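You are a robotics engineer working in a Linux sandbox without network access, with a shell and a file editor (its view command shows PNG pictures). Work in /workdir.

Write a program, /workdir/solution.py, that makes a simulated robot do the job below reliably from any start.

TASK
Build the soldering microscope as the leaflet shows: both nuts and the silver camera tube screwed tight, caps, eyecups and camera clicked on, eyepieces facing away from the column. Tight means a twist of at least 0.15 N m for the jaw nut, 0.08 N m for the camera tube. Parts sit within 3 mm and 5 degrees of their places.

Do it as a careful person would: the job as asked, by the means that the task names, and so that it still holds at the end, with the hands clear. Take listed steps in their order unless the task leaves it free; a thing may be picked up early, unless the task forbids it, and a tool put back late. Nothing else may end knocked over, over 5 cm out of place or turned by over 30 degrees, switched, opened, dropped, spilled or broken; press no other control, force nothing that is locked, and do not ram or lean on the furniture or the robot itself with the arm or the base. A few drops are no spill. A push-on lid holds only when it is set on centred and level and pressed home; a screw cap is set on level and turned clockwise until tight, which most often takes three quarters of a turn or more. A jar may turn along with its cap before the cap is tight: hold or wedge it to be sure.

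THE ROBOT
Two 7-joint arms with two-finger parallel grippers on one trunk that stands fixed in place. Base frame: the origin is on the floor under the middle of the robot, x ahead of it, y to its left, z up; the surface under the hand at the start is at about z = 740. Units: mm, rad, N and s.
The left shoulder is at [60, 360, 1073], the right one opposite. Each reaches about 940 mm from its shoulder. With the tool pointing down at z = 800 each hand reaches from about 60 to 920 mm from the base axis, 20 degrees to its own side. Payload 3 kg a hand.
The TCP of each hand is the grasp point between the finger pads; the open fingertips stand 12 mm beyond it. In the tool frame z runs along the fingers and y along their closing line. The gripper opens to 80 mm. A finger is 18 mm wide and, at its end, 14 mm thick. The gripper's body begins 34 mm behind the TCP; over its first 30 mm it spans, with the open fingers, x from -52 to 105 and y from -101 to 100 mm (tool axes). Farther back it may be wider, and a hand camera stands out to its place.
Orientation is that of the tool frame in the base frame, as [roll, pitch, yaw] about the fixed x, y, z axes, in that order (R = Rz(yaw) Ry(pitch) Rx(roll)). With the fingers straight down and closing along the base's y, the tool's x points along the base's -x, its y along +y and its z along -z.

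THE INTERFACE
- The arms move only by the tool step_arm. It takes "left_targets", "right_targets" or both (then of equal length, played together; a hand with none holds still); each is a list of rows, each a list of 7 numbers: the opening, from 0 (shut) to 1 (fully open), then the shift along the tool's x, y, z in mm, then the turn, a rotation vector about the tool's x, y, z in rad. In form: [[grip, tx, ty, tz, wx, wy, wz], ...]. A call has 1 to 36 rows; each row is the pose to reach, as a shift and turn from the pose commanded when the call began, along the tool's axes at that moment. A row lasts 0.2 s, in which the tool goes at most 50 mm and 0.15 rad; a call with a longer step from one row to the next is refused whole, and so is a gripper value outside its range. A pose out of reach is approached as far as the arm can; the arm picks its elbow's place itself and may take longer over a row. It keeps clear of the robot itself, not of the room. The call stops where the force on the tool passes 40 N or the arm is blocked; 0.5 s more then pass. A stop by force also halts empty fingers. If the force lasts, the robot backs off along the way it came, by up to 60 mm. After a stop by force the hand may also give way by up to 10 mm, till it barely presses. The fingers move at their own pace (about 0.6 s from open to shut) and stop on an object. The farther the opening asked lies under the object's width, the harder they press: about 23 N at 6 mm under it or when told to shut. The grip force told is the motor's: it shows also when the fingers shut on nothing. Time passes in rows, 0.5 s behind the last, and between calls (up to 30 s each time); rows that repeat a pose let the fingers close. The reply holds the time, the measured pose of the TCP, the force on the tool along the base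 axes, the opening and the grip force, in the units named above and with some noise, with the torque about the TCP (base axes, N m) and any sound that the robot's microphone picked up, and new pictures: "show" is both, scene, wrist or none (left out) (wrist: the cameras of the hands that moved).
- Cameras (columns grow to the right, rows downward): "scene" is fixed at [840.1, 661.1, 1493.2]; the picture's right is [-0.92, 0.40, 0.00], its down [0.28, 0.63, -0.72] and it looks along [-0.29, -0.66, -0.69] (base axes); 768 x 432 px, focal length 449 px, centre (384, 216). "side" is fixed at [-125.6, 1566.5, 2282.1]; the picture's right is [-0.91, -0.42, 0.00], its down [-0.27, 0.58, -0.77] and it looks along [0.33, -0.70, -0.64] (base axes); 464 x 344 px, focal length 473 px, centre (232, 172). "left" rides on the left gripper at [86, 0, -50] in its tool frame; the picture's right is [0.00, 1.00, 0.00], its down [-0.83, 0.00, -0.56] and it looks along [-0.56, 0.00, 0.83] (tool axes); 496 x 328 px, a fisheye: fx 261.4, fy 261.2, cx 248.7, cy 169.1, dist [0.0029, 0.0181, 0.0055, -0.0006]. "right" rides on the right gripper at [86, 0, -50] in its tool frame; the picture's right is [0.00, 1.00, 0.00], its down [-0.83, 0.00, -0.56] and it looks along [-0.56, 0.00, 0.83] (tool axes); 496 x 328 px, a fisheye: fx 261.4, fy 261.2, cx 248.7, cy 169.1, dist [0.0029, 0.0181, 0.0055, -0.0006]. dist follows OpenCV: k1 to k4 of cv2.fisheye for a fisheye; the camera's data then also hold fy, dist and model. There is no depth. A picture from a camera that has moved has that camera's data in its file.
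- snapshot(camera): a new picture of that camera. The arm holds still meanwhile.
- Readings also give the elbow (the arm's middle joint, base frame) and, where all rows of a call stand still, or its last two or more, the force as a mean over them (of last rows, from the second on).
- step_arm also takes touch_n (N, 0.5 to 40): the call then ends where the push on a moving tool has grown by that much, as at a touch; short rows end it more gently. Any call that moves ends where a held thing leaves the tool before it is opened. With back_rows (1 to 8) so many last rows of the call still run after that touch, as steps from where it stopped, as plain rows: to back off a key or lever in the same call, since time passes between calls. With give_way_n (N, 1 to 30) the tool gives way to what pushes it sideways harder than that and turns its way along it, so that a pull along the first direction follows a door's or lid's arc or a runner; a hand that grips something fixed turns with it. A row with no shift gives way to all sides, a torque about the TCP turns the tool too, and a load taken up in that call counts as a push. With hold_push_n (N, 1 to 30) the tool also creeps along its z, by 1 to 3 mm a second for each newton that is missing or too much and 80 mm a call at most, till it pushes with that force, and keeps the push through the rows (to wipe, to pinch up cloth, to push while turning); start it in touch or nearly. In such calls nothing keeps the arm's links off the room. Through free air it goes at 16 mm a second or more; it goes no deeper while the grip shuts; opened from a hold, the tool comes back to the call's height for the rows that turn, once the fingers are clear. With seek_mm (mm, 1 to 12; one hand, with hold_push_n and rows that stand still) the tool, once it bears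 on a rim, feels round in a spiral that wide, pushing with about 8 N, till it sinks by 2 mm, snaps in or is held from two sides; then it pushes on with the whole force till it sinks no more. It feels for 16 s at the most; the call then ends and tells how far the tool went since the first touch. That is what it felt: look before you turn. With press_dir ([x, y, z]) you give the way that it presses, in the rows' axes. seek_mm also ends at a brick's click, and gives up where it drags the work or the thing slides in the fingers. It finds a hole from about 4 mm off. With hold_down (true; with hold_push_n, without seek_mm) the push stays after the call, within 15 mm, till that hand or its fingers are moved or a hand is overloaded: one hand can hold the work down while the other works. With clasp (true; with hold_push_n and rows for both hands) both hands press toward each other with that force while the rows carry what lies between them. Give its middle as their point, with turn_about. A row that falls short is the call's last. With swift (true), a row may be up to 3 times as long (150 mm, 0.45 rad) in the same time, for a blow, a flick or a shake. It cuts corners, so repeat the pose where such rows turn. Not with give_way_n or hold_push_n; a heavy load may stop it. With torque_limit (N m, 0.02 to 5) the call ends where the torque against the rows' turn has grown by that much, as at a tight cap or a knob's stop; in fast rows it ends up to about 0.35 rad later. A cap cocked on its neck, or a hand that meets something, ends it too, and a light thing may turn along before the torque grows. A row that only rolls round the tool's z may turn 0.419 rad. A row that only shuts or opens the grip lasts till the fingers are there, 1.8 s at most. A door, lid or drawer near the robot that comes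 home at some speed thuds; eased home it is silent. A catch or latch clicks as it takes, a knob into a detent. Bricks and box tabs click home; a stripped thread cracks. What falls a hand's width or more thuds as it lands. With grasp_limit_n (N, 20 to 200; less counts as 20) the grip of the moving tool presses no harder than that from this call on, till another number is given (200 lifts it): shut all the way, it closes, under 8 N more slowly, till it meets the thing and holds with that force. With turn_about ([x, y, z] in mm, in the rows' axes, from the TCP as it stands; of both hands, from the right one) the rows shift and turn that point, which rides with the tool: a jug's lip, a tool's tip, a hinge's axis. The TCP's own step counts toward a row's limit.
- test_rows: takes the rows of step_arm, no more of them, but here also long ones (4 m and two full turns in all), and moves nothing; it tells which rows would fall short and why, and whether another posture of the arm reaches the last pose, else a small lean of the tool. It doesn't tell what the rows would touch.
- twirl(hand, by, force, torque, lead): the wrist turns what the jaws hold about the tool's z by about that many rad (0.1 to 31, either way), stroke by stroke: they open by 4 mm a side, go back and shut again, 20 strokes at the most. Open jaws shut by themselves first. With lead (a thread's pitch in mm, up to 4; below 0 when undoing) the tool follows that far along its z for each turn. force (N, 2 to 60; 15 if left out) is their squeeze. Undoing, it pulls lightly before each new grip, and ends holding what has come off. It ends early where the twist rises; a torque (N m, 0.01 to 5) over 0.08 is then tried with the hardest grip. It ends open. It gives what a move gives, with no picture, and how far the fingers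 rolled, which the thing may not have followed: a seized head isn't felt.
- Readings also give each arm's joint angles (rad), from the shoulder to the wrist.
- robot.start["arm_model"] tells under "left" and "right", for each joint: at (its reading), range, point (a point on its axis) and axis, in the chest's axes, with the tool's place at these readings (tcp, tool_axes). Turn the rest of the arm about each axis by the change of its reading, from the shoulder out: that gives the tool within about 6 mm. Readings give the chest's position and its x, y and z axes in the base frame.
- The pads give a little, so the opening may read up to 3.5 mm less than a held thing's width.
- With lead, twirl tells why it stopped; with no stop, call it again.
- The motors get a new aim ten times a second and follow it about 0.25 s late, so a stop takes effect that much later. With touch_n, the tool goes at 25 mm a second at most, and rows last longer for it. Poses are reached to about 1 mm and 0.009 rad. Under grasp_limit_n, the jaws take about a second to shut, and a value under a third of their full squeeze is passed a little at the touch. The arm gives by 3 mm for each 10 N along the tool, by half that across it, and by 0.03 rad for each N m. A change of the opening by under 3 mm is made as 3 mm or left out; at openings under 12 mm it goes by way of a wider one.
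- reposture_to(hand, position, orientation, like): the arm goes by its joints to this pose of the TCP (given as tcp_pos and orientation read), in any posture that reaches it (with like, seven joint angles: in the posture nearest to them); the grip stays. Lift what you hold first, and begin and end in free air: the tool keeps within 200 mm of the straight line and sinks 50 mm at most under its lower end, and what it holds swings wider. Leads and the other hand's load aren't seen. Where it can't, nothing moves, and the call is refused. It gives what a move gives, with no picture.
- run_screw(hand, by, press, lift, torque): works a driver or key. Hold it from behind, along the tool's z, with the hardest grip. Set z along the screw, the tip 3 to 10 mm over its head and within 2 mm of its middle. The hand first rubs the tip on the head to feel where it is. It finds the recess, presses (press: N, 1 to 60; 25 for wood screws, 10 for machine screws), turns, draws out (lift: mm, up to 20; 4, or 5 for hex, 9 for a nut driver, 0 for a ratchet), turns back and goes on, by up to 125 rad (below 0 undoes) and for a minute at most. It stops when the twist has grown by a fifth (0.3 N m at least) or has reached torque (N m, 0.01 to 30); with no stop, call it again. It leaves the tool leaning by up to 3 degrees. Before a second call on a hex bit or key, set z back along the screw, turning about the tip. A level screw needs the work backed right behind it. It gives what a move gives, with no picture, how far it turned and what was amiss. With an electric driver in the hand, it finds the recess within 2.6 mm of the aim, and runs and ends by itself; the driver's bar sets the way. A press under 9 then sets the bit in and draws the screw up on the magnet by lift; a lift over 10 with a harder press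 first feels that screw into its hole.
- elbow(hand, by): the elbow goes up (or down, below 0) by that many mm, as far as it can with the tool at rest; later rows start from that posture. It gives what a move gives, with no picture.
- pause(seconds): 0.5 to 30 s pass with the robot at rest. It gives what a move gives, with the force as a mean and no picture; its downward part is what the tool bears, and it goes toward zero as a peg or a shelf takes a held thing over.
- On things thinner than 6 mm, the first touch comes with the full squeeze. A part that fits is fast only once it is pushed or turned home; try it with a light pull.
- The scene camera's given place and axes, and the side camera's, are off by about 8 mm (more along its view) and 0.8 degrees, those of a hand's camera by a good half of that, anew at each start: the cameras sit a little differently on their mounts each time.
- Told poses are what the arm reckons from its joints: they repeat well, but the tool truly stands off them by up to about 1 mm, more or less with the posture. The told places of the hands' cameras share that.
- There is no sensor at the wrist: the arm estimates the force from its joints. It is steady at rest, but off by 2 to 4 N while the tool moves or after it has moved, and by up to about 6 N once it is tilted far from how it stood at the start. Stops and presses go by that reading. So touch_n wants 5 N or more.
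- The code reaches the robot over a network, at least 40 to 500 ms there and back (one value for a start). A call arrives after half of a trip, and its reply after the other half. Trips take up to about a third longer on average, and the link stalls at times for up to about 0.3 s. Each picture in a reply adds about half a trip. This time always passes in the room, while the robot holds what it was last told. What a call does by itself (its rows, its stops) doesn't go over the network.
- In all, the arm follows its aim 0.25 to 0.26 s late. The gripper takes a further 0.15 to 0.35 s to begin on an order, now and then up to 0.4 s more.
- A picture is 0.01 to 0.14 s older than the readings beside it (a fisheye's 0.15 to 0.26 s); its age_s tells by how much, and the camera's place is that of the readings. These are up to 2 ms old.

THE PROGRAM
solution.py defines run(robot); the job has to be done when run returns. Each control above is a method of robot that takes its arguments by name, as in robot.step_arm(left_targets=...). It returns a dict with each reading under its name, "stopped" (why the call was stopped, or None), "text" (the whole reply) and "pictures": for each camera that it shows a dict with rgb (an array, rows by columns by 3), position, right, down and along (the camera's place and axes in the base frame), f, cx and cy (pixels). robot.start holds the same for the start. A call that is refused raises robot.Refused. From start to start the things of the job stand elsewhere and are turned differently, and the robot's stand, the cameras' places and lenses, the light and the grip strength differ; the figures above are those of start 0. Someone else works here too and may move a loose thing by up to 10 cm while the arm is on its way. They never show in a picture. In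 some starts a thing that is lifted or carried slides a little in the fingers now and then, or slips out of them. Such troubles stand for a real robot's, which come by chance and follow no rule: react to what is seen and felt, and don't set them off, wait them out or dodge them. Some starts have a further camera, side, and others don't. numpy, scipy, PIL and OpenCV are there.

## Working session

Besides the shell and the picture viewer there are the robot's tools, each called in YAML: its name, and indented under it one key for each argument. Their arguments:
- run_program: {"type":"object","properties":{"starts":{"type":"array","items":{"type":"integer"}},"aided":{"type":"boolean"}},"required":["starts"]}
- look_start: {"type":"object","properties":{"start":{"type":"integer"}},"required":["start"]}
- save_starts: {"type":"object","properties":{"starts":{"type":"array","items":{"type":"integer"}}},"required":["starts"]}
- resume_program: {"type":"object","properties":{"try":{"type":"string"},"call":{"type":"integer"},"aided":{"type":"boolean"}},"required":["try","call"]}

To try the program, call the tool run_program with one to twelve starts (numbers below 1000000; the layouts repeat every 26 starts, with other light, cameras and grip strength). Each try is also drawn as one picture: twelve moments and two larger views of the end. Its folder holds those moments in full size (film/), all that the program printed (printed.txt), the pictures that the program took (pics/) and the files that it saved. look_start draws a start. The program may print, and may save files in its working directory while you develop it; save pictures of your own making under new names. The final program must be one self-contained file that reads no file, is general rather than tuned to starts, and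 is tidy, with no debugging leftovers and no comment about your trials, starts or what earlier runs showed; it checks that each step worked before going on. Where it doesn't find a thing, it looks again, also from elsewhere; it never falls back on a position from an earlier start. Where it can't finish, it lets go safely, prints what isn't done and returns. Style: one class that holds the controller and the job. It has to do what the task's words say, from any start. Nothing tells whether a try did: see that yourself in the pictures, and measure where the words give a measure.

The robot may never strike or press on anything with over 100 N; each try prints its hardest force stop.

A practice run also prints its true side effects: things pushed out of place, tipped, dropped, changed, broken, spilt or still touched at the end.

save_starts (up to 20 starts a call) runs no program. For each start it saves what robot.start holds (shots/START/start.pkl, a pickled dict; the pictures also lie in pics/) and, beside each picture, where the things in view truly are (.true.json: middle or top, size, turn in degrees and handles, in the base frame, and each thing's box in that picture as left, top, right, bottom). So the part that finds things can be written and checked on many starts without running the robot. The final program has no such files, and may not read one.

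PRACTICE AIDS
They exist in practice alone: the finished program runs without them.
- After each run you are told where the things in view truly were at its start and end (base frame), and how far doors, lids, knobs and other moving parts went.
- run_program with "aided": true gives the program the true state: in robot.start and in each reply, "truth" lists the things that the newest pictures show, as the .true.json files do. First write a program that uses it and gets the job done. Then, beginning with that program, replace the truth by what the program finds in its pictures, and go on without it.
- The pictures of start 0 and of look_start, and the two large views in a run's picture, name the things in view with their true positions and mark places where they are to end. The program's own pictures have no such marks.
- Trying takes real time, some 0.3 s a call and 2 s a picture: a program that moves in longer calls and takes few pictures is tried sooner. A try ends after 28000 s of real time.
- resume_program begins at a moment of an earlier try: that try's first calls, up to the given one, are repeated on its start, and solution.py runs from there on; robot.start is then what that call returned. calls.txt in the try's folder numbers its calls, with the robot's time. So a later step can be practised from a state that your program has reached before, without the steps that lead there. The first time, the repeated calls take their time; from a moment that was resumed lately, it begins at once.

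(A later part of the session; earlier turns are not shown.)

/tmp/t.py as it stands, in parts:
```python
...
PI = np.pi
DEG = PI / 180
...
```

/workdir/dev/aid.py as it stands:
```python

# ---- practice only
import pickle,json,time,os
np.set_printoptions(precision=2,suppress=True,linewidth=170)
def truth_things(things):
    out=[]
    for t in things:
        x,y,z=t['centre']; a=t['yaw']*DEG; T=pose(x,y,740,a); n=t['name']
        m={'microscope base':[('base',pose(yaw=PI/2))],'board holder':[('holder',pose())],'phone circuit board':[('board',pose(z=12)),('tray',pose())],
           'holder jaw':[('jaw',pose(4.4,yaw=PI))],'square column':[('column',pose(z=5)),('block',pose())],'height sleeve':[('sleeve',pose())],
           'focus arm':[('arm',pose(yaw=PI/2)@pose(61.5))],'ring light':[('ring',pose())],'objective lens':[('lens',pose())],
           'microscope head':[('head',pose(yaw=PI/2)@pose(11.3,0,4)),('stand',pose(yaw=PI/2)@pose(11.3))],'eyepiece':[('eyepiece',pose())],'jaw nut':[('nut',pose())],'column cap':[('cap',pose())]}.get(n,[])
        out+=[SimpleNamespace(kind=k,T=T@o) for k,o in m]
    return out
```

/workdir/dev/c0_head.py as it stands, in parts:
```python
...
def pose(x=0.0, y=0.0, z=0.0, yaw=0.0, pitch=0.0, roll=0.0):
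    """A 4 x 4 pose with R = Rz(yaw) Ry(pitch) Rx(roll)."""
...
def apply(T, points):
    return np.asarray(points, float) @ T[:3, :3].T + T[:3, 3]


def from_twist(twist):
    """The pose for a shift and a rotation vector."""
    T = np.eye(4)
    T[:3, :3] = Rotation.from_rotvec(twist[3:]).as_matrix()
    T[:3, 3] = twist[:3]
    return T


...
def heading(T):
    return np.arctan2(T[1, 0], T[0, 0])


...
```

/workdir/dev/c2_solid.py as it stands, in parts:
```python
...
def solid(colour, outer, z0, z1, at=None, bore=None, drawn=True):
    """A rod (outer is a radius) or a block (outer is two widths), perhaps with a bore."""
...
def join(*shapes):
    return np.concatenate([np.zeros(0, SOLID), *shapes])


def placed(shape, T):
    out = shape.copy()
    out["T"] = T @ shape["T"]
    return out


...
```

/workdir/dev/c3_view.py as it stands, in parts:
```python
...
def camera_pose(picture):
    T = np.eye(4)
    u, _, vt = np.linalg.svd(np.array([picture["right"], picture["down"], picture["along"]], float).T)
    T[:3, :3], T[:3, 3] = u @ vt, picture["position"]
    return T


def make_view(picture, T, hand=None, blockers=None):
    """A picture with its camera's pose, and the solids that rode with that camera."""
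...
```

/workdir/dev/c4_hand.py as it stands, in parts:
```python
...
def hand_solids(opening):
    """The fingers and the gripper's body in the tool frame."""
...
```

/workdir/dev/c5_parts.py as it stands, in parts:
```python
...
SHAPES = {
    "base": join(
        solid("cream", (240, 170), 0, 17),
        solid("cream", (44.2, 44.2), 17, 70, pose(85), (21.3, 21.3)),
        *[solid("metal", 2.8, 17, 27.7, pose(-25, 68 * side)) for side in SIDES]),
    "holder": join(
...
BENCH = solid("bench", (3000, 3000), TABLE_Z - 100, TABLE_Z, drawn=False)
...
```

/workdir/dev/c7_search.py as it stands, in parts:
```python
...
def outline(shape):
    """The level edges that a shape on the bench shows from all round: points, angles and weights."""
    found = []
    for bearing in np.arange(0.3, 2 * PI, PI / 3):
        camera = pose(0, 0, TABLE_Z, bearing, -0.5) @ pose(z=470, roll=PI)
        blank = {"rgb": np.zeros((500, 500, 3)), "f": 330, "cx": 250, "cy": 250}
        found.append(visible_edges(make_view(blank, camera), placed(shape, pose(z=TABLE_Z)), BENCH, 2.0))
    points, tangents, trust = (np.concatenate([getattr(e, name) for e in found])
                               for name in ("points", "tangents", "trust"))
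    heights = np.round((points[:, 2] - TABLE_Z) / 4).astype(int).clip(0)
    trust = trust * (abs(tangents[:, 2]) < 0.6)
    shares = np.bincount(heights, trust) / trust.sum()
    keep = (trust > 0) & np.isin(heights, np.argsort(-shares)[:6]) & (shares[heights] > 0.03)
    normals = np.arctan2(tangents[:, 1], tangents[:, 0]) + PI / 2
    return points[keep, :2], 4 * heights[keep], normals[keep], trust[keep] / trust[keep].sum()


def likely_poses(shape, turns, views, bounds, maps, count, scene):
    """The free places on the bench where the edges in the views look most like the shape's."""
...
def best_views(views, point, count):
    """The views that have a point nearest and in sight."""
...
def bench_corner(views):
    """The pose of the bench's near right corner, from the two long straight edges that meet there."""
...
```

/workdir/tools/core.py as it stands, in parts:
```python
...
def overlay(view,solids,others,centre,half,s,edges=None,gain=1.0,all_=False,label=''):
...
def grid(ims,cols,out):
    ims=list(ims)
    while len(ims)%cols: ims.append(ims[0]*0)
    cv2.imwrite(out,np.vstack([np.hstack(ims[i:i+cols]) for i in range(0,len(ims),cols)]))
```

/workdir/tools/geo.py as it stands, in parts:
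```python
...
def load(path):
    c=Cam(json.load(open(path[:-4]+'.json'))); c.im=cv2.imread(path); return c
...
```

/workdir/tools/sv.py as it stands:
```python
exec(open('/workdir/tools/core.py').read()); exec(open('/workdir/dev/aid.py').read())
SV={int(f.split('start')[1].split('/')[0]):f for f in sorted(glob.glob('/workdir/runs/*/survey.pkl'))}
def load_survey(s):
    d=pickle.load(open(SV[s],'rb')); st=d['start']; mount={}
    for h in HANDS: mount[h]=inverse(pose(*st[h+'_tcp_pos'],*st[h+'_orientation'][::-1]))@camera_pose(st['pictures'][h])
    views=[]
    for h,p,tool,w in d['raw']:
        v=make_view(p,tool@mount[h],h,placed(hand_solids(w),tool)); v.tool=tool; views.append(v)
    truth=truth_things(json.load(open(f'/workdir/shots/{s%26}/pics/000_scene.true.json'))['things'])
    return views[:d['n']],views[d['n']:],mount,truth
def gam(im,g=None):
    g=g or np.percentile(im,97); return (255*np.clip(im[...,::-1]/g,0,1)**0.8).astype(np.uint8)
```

View /workdir/view/a.png

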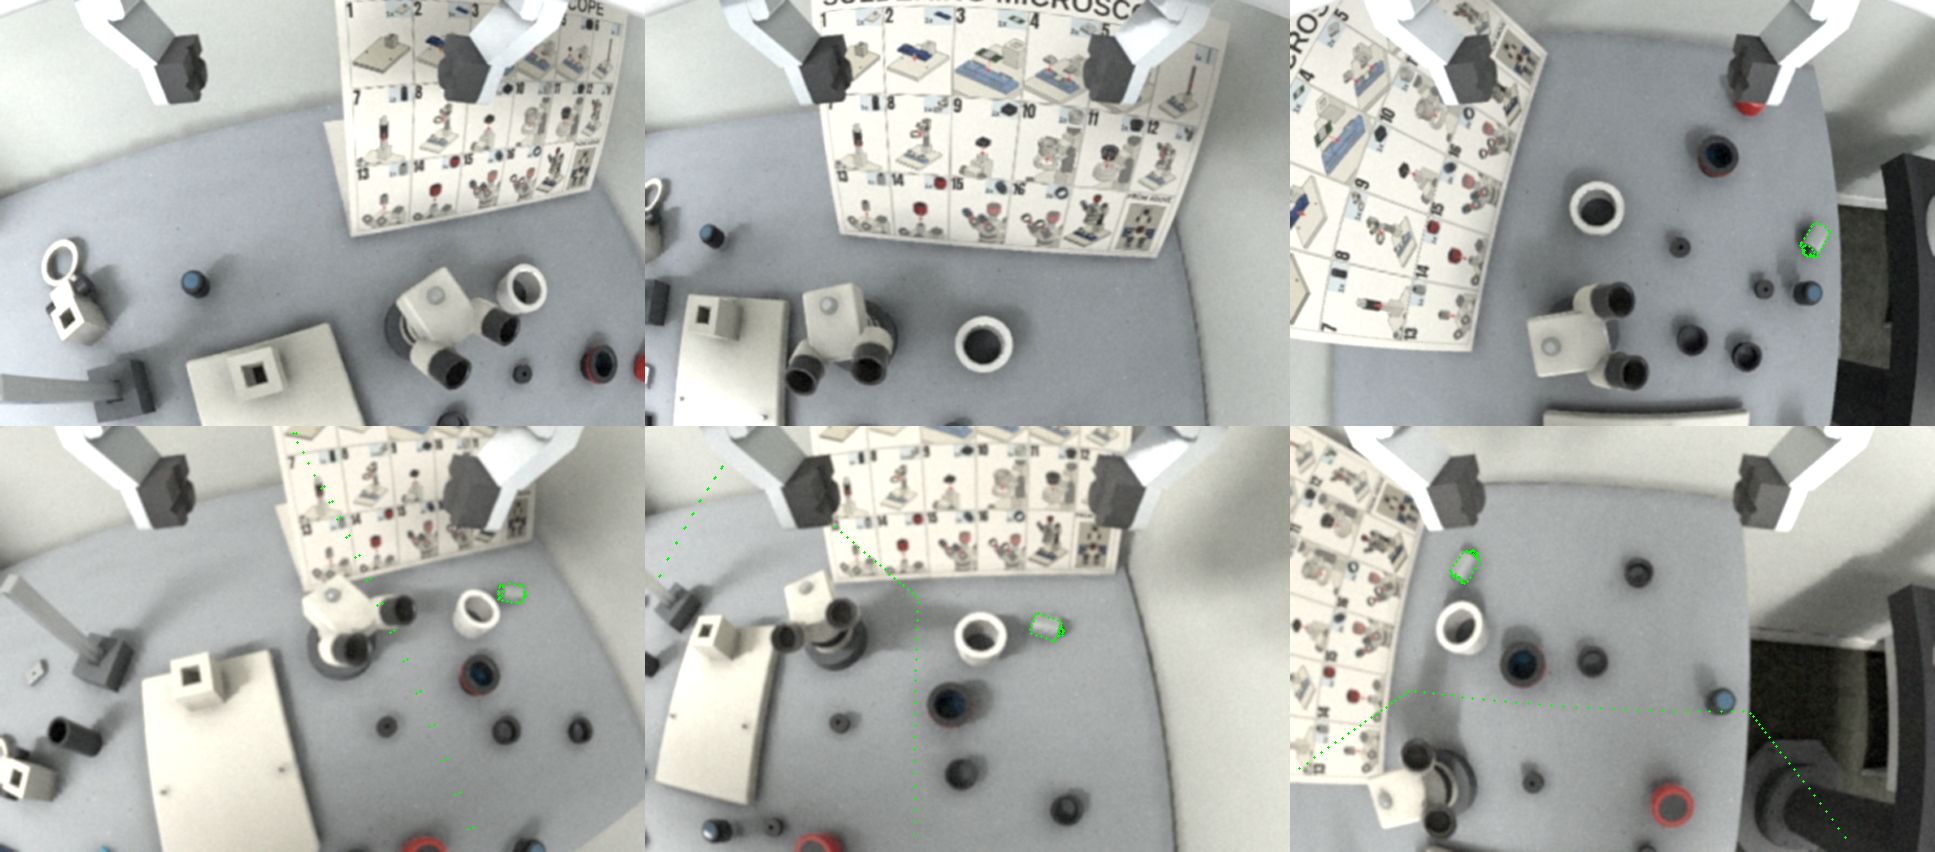

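```bash
cd /workdir; sed -i 's/trust = trust \* (abs(tangents\[:, 2\]) < 0.6)/trust = trust * (abs(tangents[:, 2]) < 0.6) * (heights < 55)/' dev/c7_search.py
cat > /tmp/s8.py <<'E'
exec(open('/workdir/tools/sv.py').read())
for s in sorted(SV):
    V,C,m,tr=load_survey(s); F,b,me=pickle.load(open(f'/tmp/det{s}.pkl','rb'))
    for v in V: v.T=v.T@from_twist(me[v.hand])
    corner=bench_corner(V); bd=(corner[0,3]+15,corner[0,3]+650,corner[1,3]+15,corner[1,3]+1100)
    scene=join(BENCH,placed(b.shape,b.T),*[placed(i.shape,i.T) for i in F if i.kind!='leaflet'])
    P=likely_poses(SHAPES['leaflet'],1,V,bd,{},6,scene); out=[]
    for T in P:
        vs=best_views(V,T[:3,3]+[0,0,10],6)
        for y in (0,PI):
            it=fit(SHAPES['leaflet'],T@pose(yaw=y),[4,15,0.5,1e-4,0.02,0.02],vs,scene); out.append(it)
    out.sort(key=lambda i:-i.support); it=out[0]
    print(s,[round(float(i.support),2) for i in out[:4]],it.T[:3,3]-corner[:3,3],round(heading(it.T)/DEG,1),it.move[4]/DEG,it.move[:2])
E
python /tmp/s8.py
cat > /tmp/s9.py <<'E'
exec(open('/workdir/tools/sv.py').read())
ims=[]
for k in (1,3,5):
    r,h,name,t=pickle.load(open(f'/workdir/runs/006_start3/v{k:03d}.pkl','rb')); p=r['pictures']['right']
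    v=make_view(p,camera_pose(p)); tool=pose(*r['left_tcp_pos'],*r['left_orientation'][::-1])
    so=placed(join(hand_solids(80),solid("unknown", (62, 204), -105, -64), solid("unknown", (33, 36), -82, -45, pose(-36)),solid("unknown", (90, 32), -100, -46, pose(65))),tool)
    ims.append(overlay(v,so,BENCH,apply(tool,[0,0,-50]),150,2.1,all_=True))
    ims.append(overlay(v,None,BENCH,apply(tool,[0,0,-50]),150,2.1,all_=True))
grid(ims[::2]+ims[1::2],3,'/workdir/view/a.png')
E
python /tmp/s9.py
```

```text
0 [0.67, 0.14, 0.13, 0.09] [450.68 265.2    1.09] -5.4 2.271340061326633 [0.12 5.25]
1 [0.65, 0.17, 0.13, 0.09] [468.56 339.9    0.99] 3.6 2.1682552763960024 [-0.89  4.94]
2 [0.6, 0.18, 0.14, 0.12] [451.85 297.44   0.36] 4.8 2.2708923008264836 [-3.7  22.39]
3 [0.63, 0.14, 0.11, 0.07] [455.82 361.94   0.81] -3.6 1.13799692288071 [ 0.27 16.97]
4 [0.49, 0.12, 0.07, 0.07] [457.9  245.4    0.17] 2.8 1.2121328311644748 [-2.65 20.37]
5 [0.63, 0.12, 0.11, 0.1] [439.01 316.43   0.71] 1.8 2.177825548406664 [-0.44  1.46]
6 [0.63, 0.24, 0.22, 0.13] [460.08 334.21   0.62] -1.5 0.1543570294445276 [-0.47  9.22]
7 [0.58, 0.12, 0.12, 0.1] [478.66 322.71   0.56] 2.8 1.0256258710425825 [-1.9   2.68]
8 [0.56, 0.15, 0.14, 0.14] [448.07 335.41   0.72] 8.5 1.968562572725457 [-1.39  0.5 ]
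9 [0.63, 0.15, 0.11, 0.11] [454.49 350.94   0.72] 0.8 1.2975532221264197 [0.04 0.94]
15 [0.6, 0.12, 0.11, 0.09] [481.89 284.64   0.88] 1.8 1.6265937724239208 [-2.56 -0.34]
19 [0.41, 0.13, 0.12, 0.11] [447.16 353.11   0.53] 7.0 1.9454925081388024 [-3.39 23.04]
22 [0.64, 0.14, 0.1, 0.08] [446.02 253.77   0.92] -4.9 1.8212527474045936 [1.57 8.73]
24 [0.52, 0.13, 0.07, 0.07] [464.22 329.39   0.68] 2.4 0.9122846844637799 [-1.33 -0.64]
```

View /workdir/view/a.png

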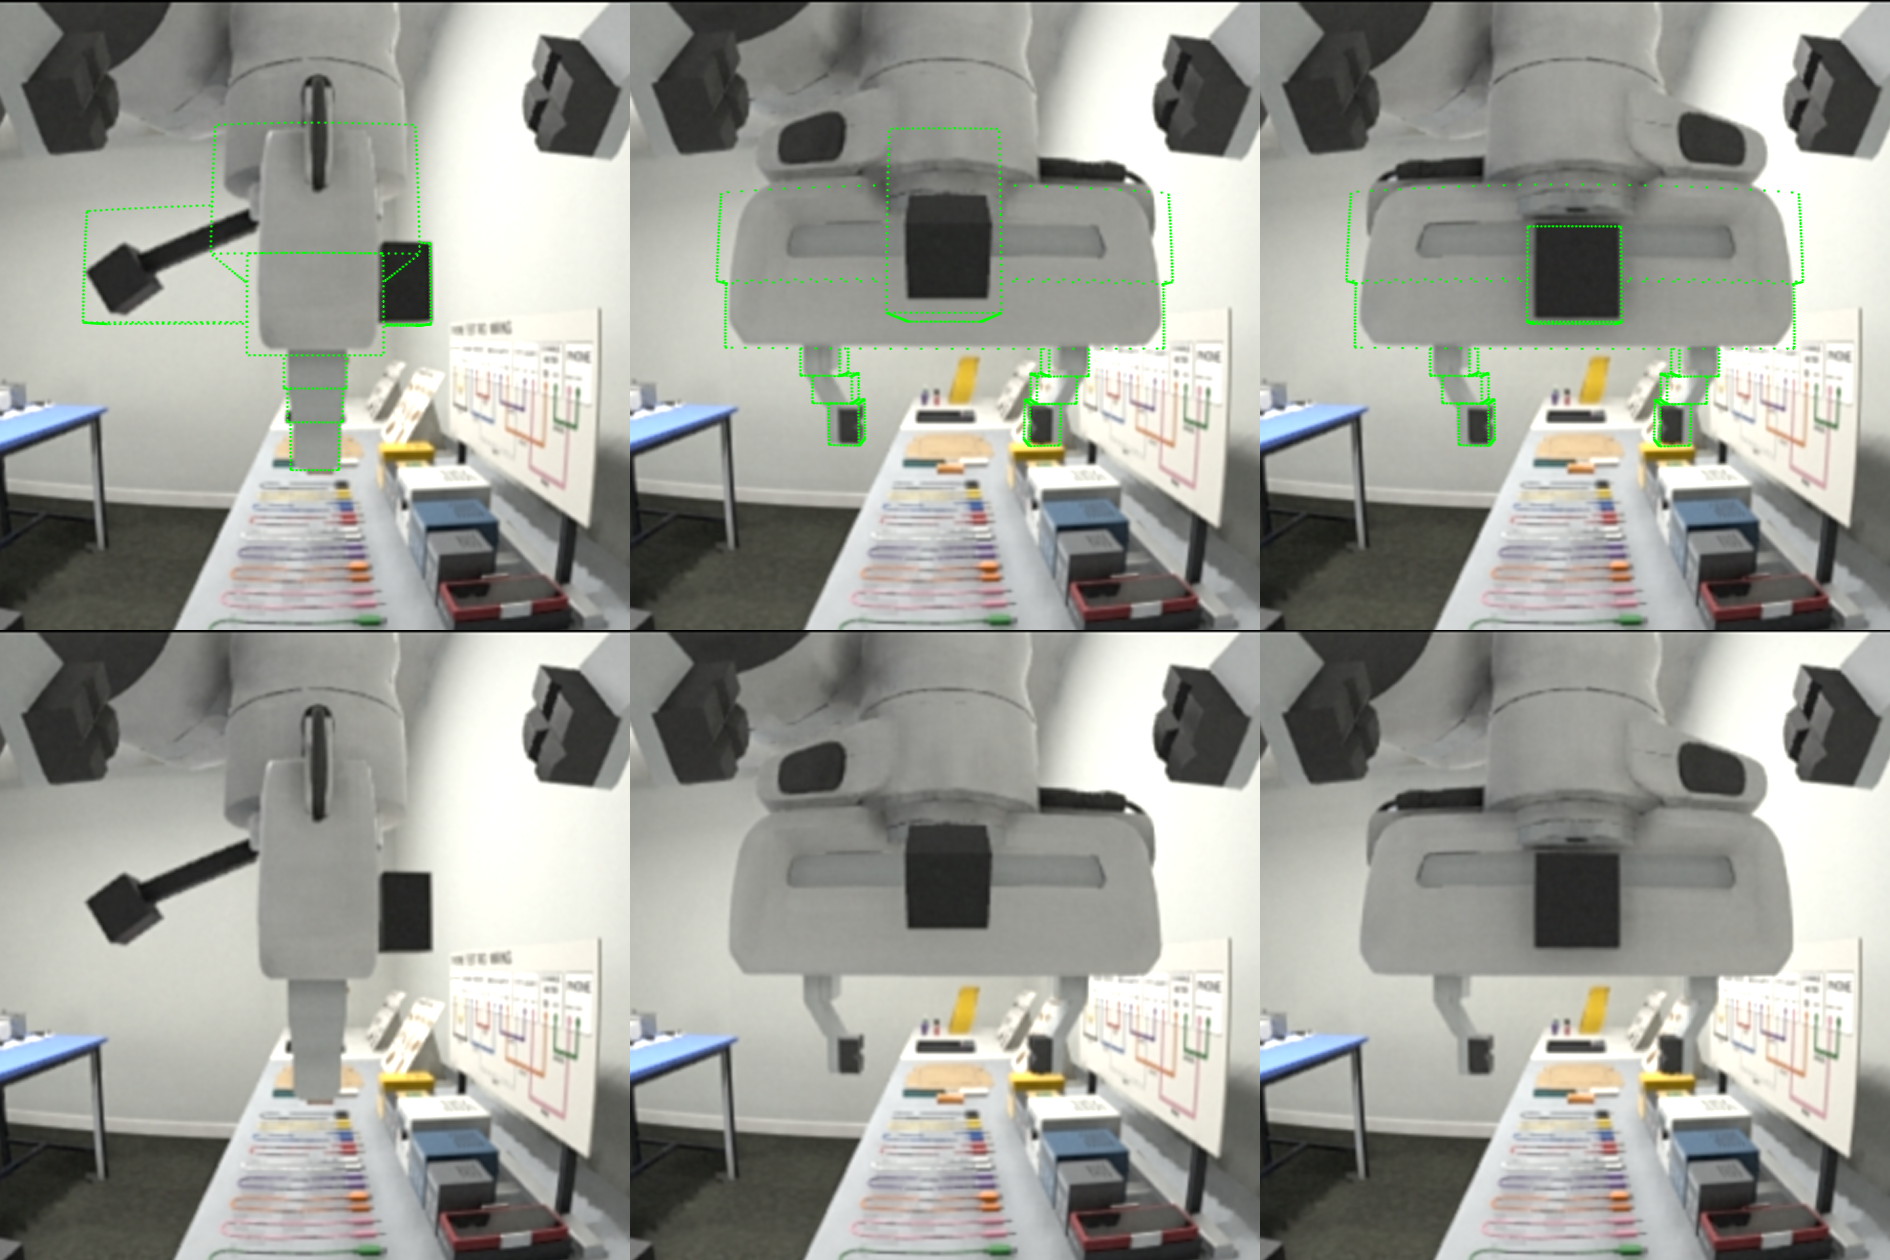

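```bash
cd /workdir; ls dev tools; wc -l dev/*.py; cat tools/build.sh
```

```text
dev:
aid.py
ba2.pkl
c0_head.py
c1_kin.py
c2_solid.py
c3_view.py
c4_hand.py
c5_parts.py
c6_fit.py
c7_search.py
c8_plan.py
dims.py
e1.py
e2.py
e3.py
e4.py
e5.py
j1_core.py
j2_see.py
lib0.py

tools:
ba.py
build.sh
core.py
crops.py
geo.py
mont.py
sv.py
up.py
   14 dev/aid.py
   81 dev/c0_head.py
   85 dev/c1_kin.py
  163 dev/c2_solid.py
  125 dev/c3_view.py
   49 dev/c4_hand.py
   93 dev/c5_parts.py
  106 dev/c6_fit.py
  106 dev/c7_search.py
   50 dev/c8_plan.py
   52 dev/dims.py
   15 dev/e1.py
   41 dev/e2.py
   58 dev/e3.py
   39 dev/e4.py
   22 dev/e5.py
  168 dev/j1_core.py
   23 dev/j2_see.py
   41 dev/lib0.py
 1331 total
#!/bin/bash
# build.sh [extra files]: concatenates the pieces into solution.py
cd /workdir; cat dev/c[0-8]_*.py dev/j[0-9]_*.py "$@" > solution.py; python -m py_compile solution.py && wc -l solution.py
```

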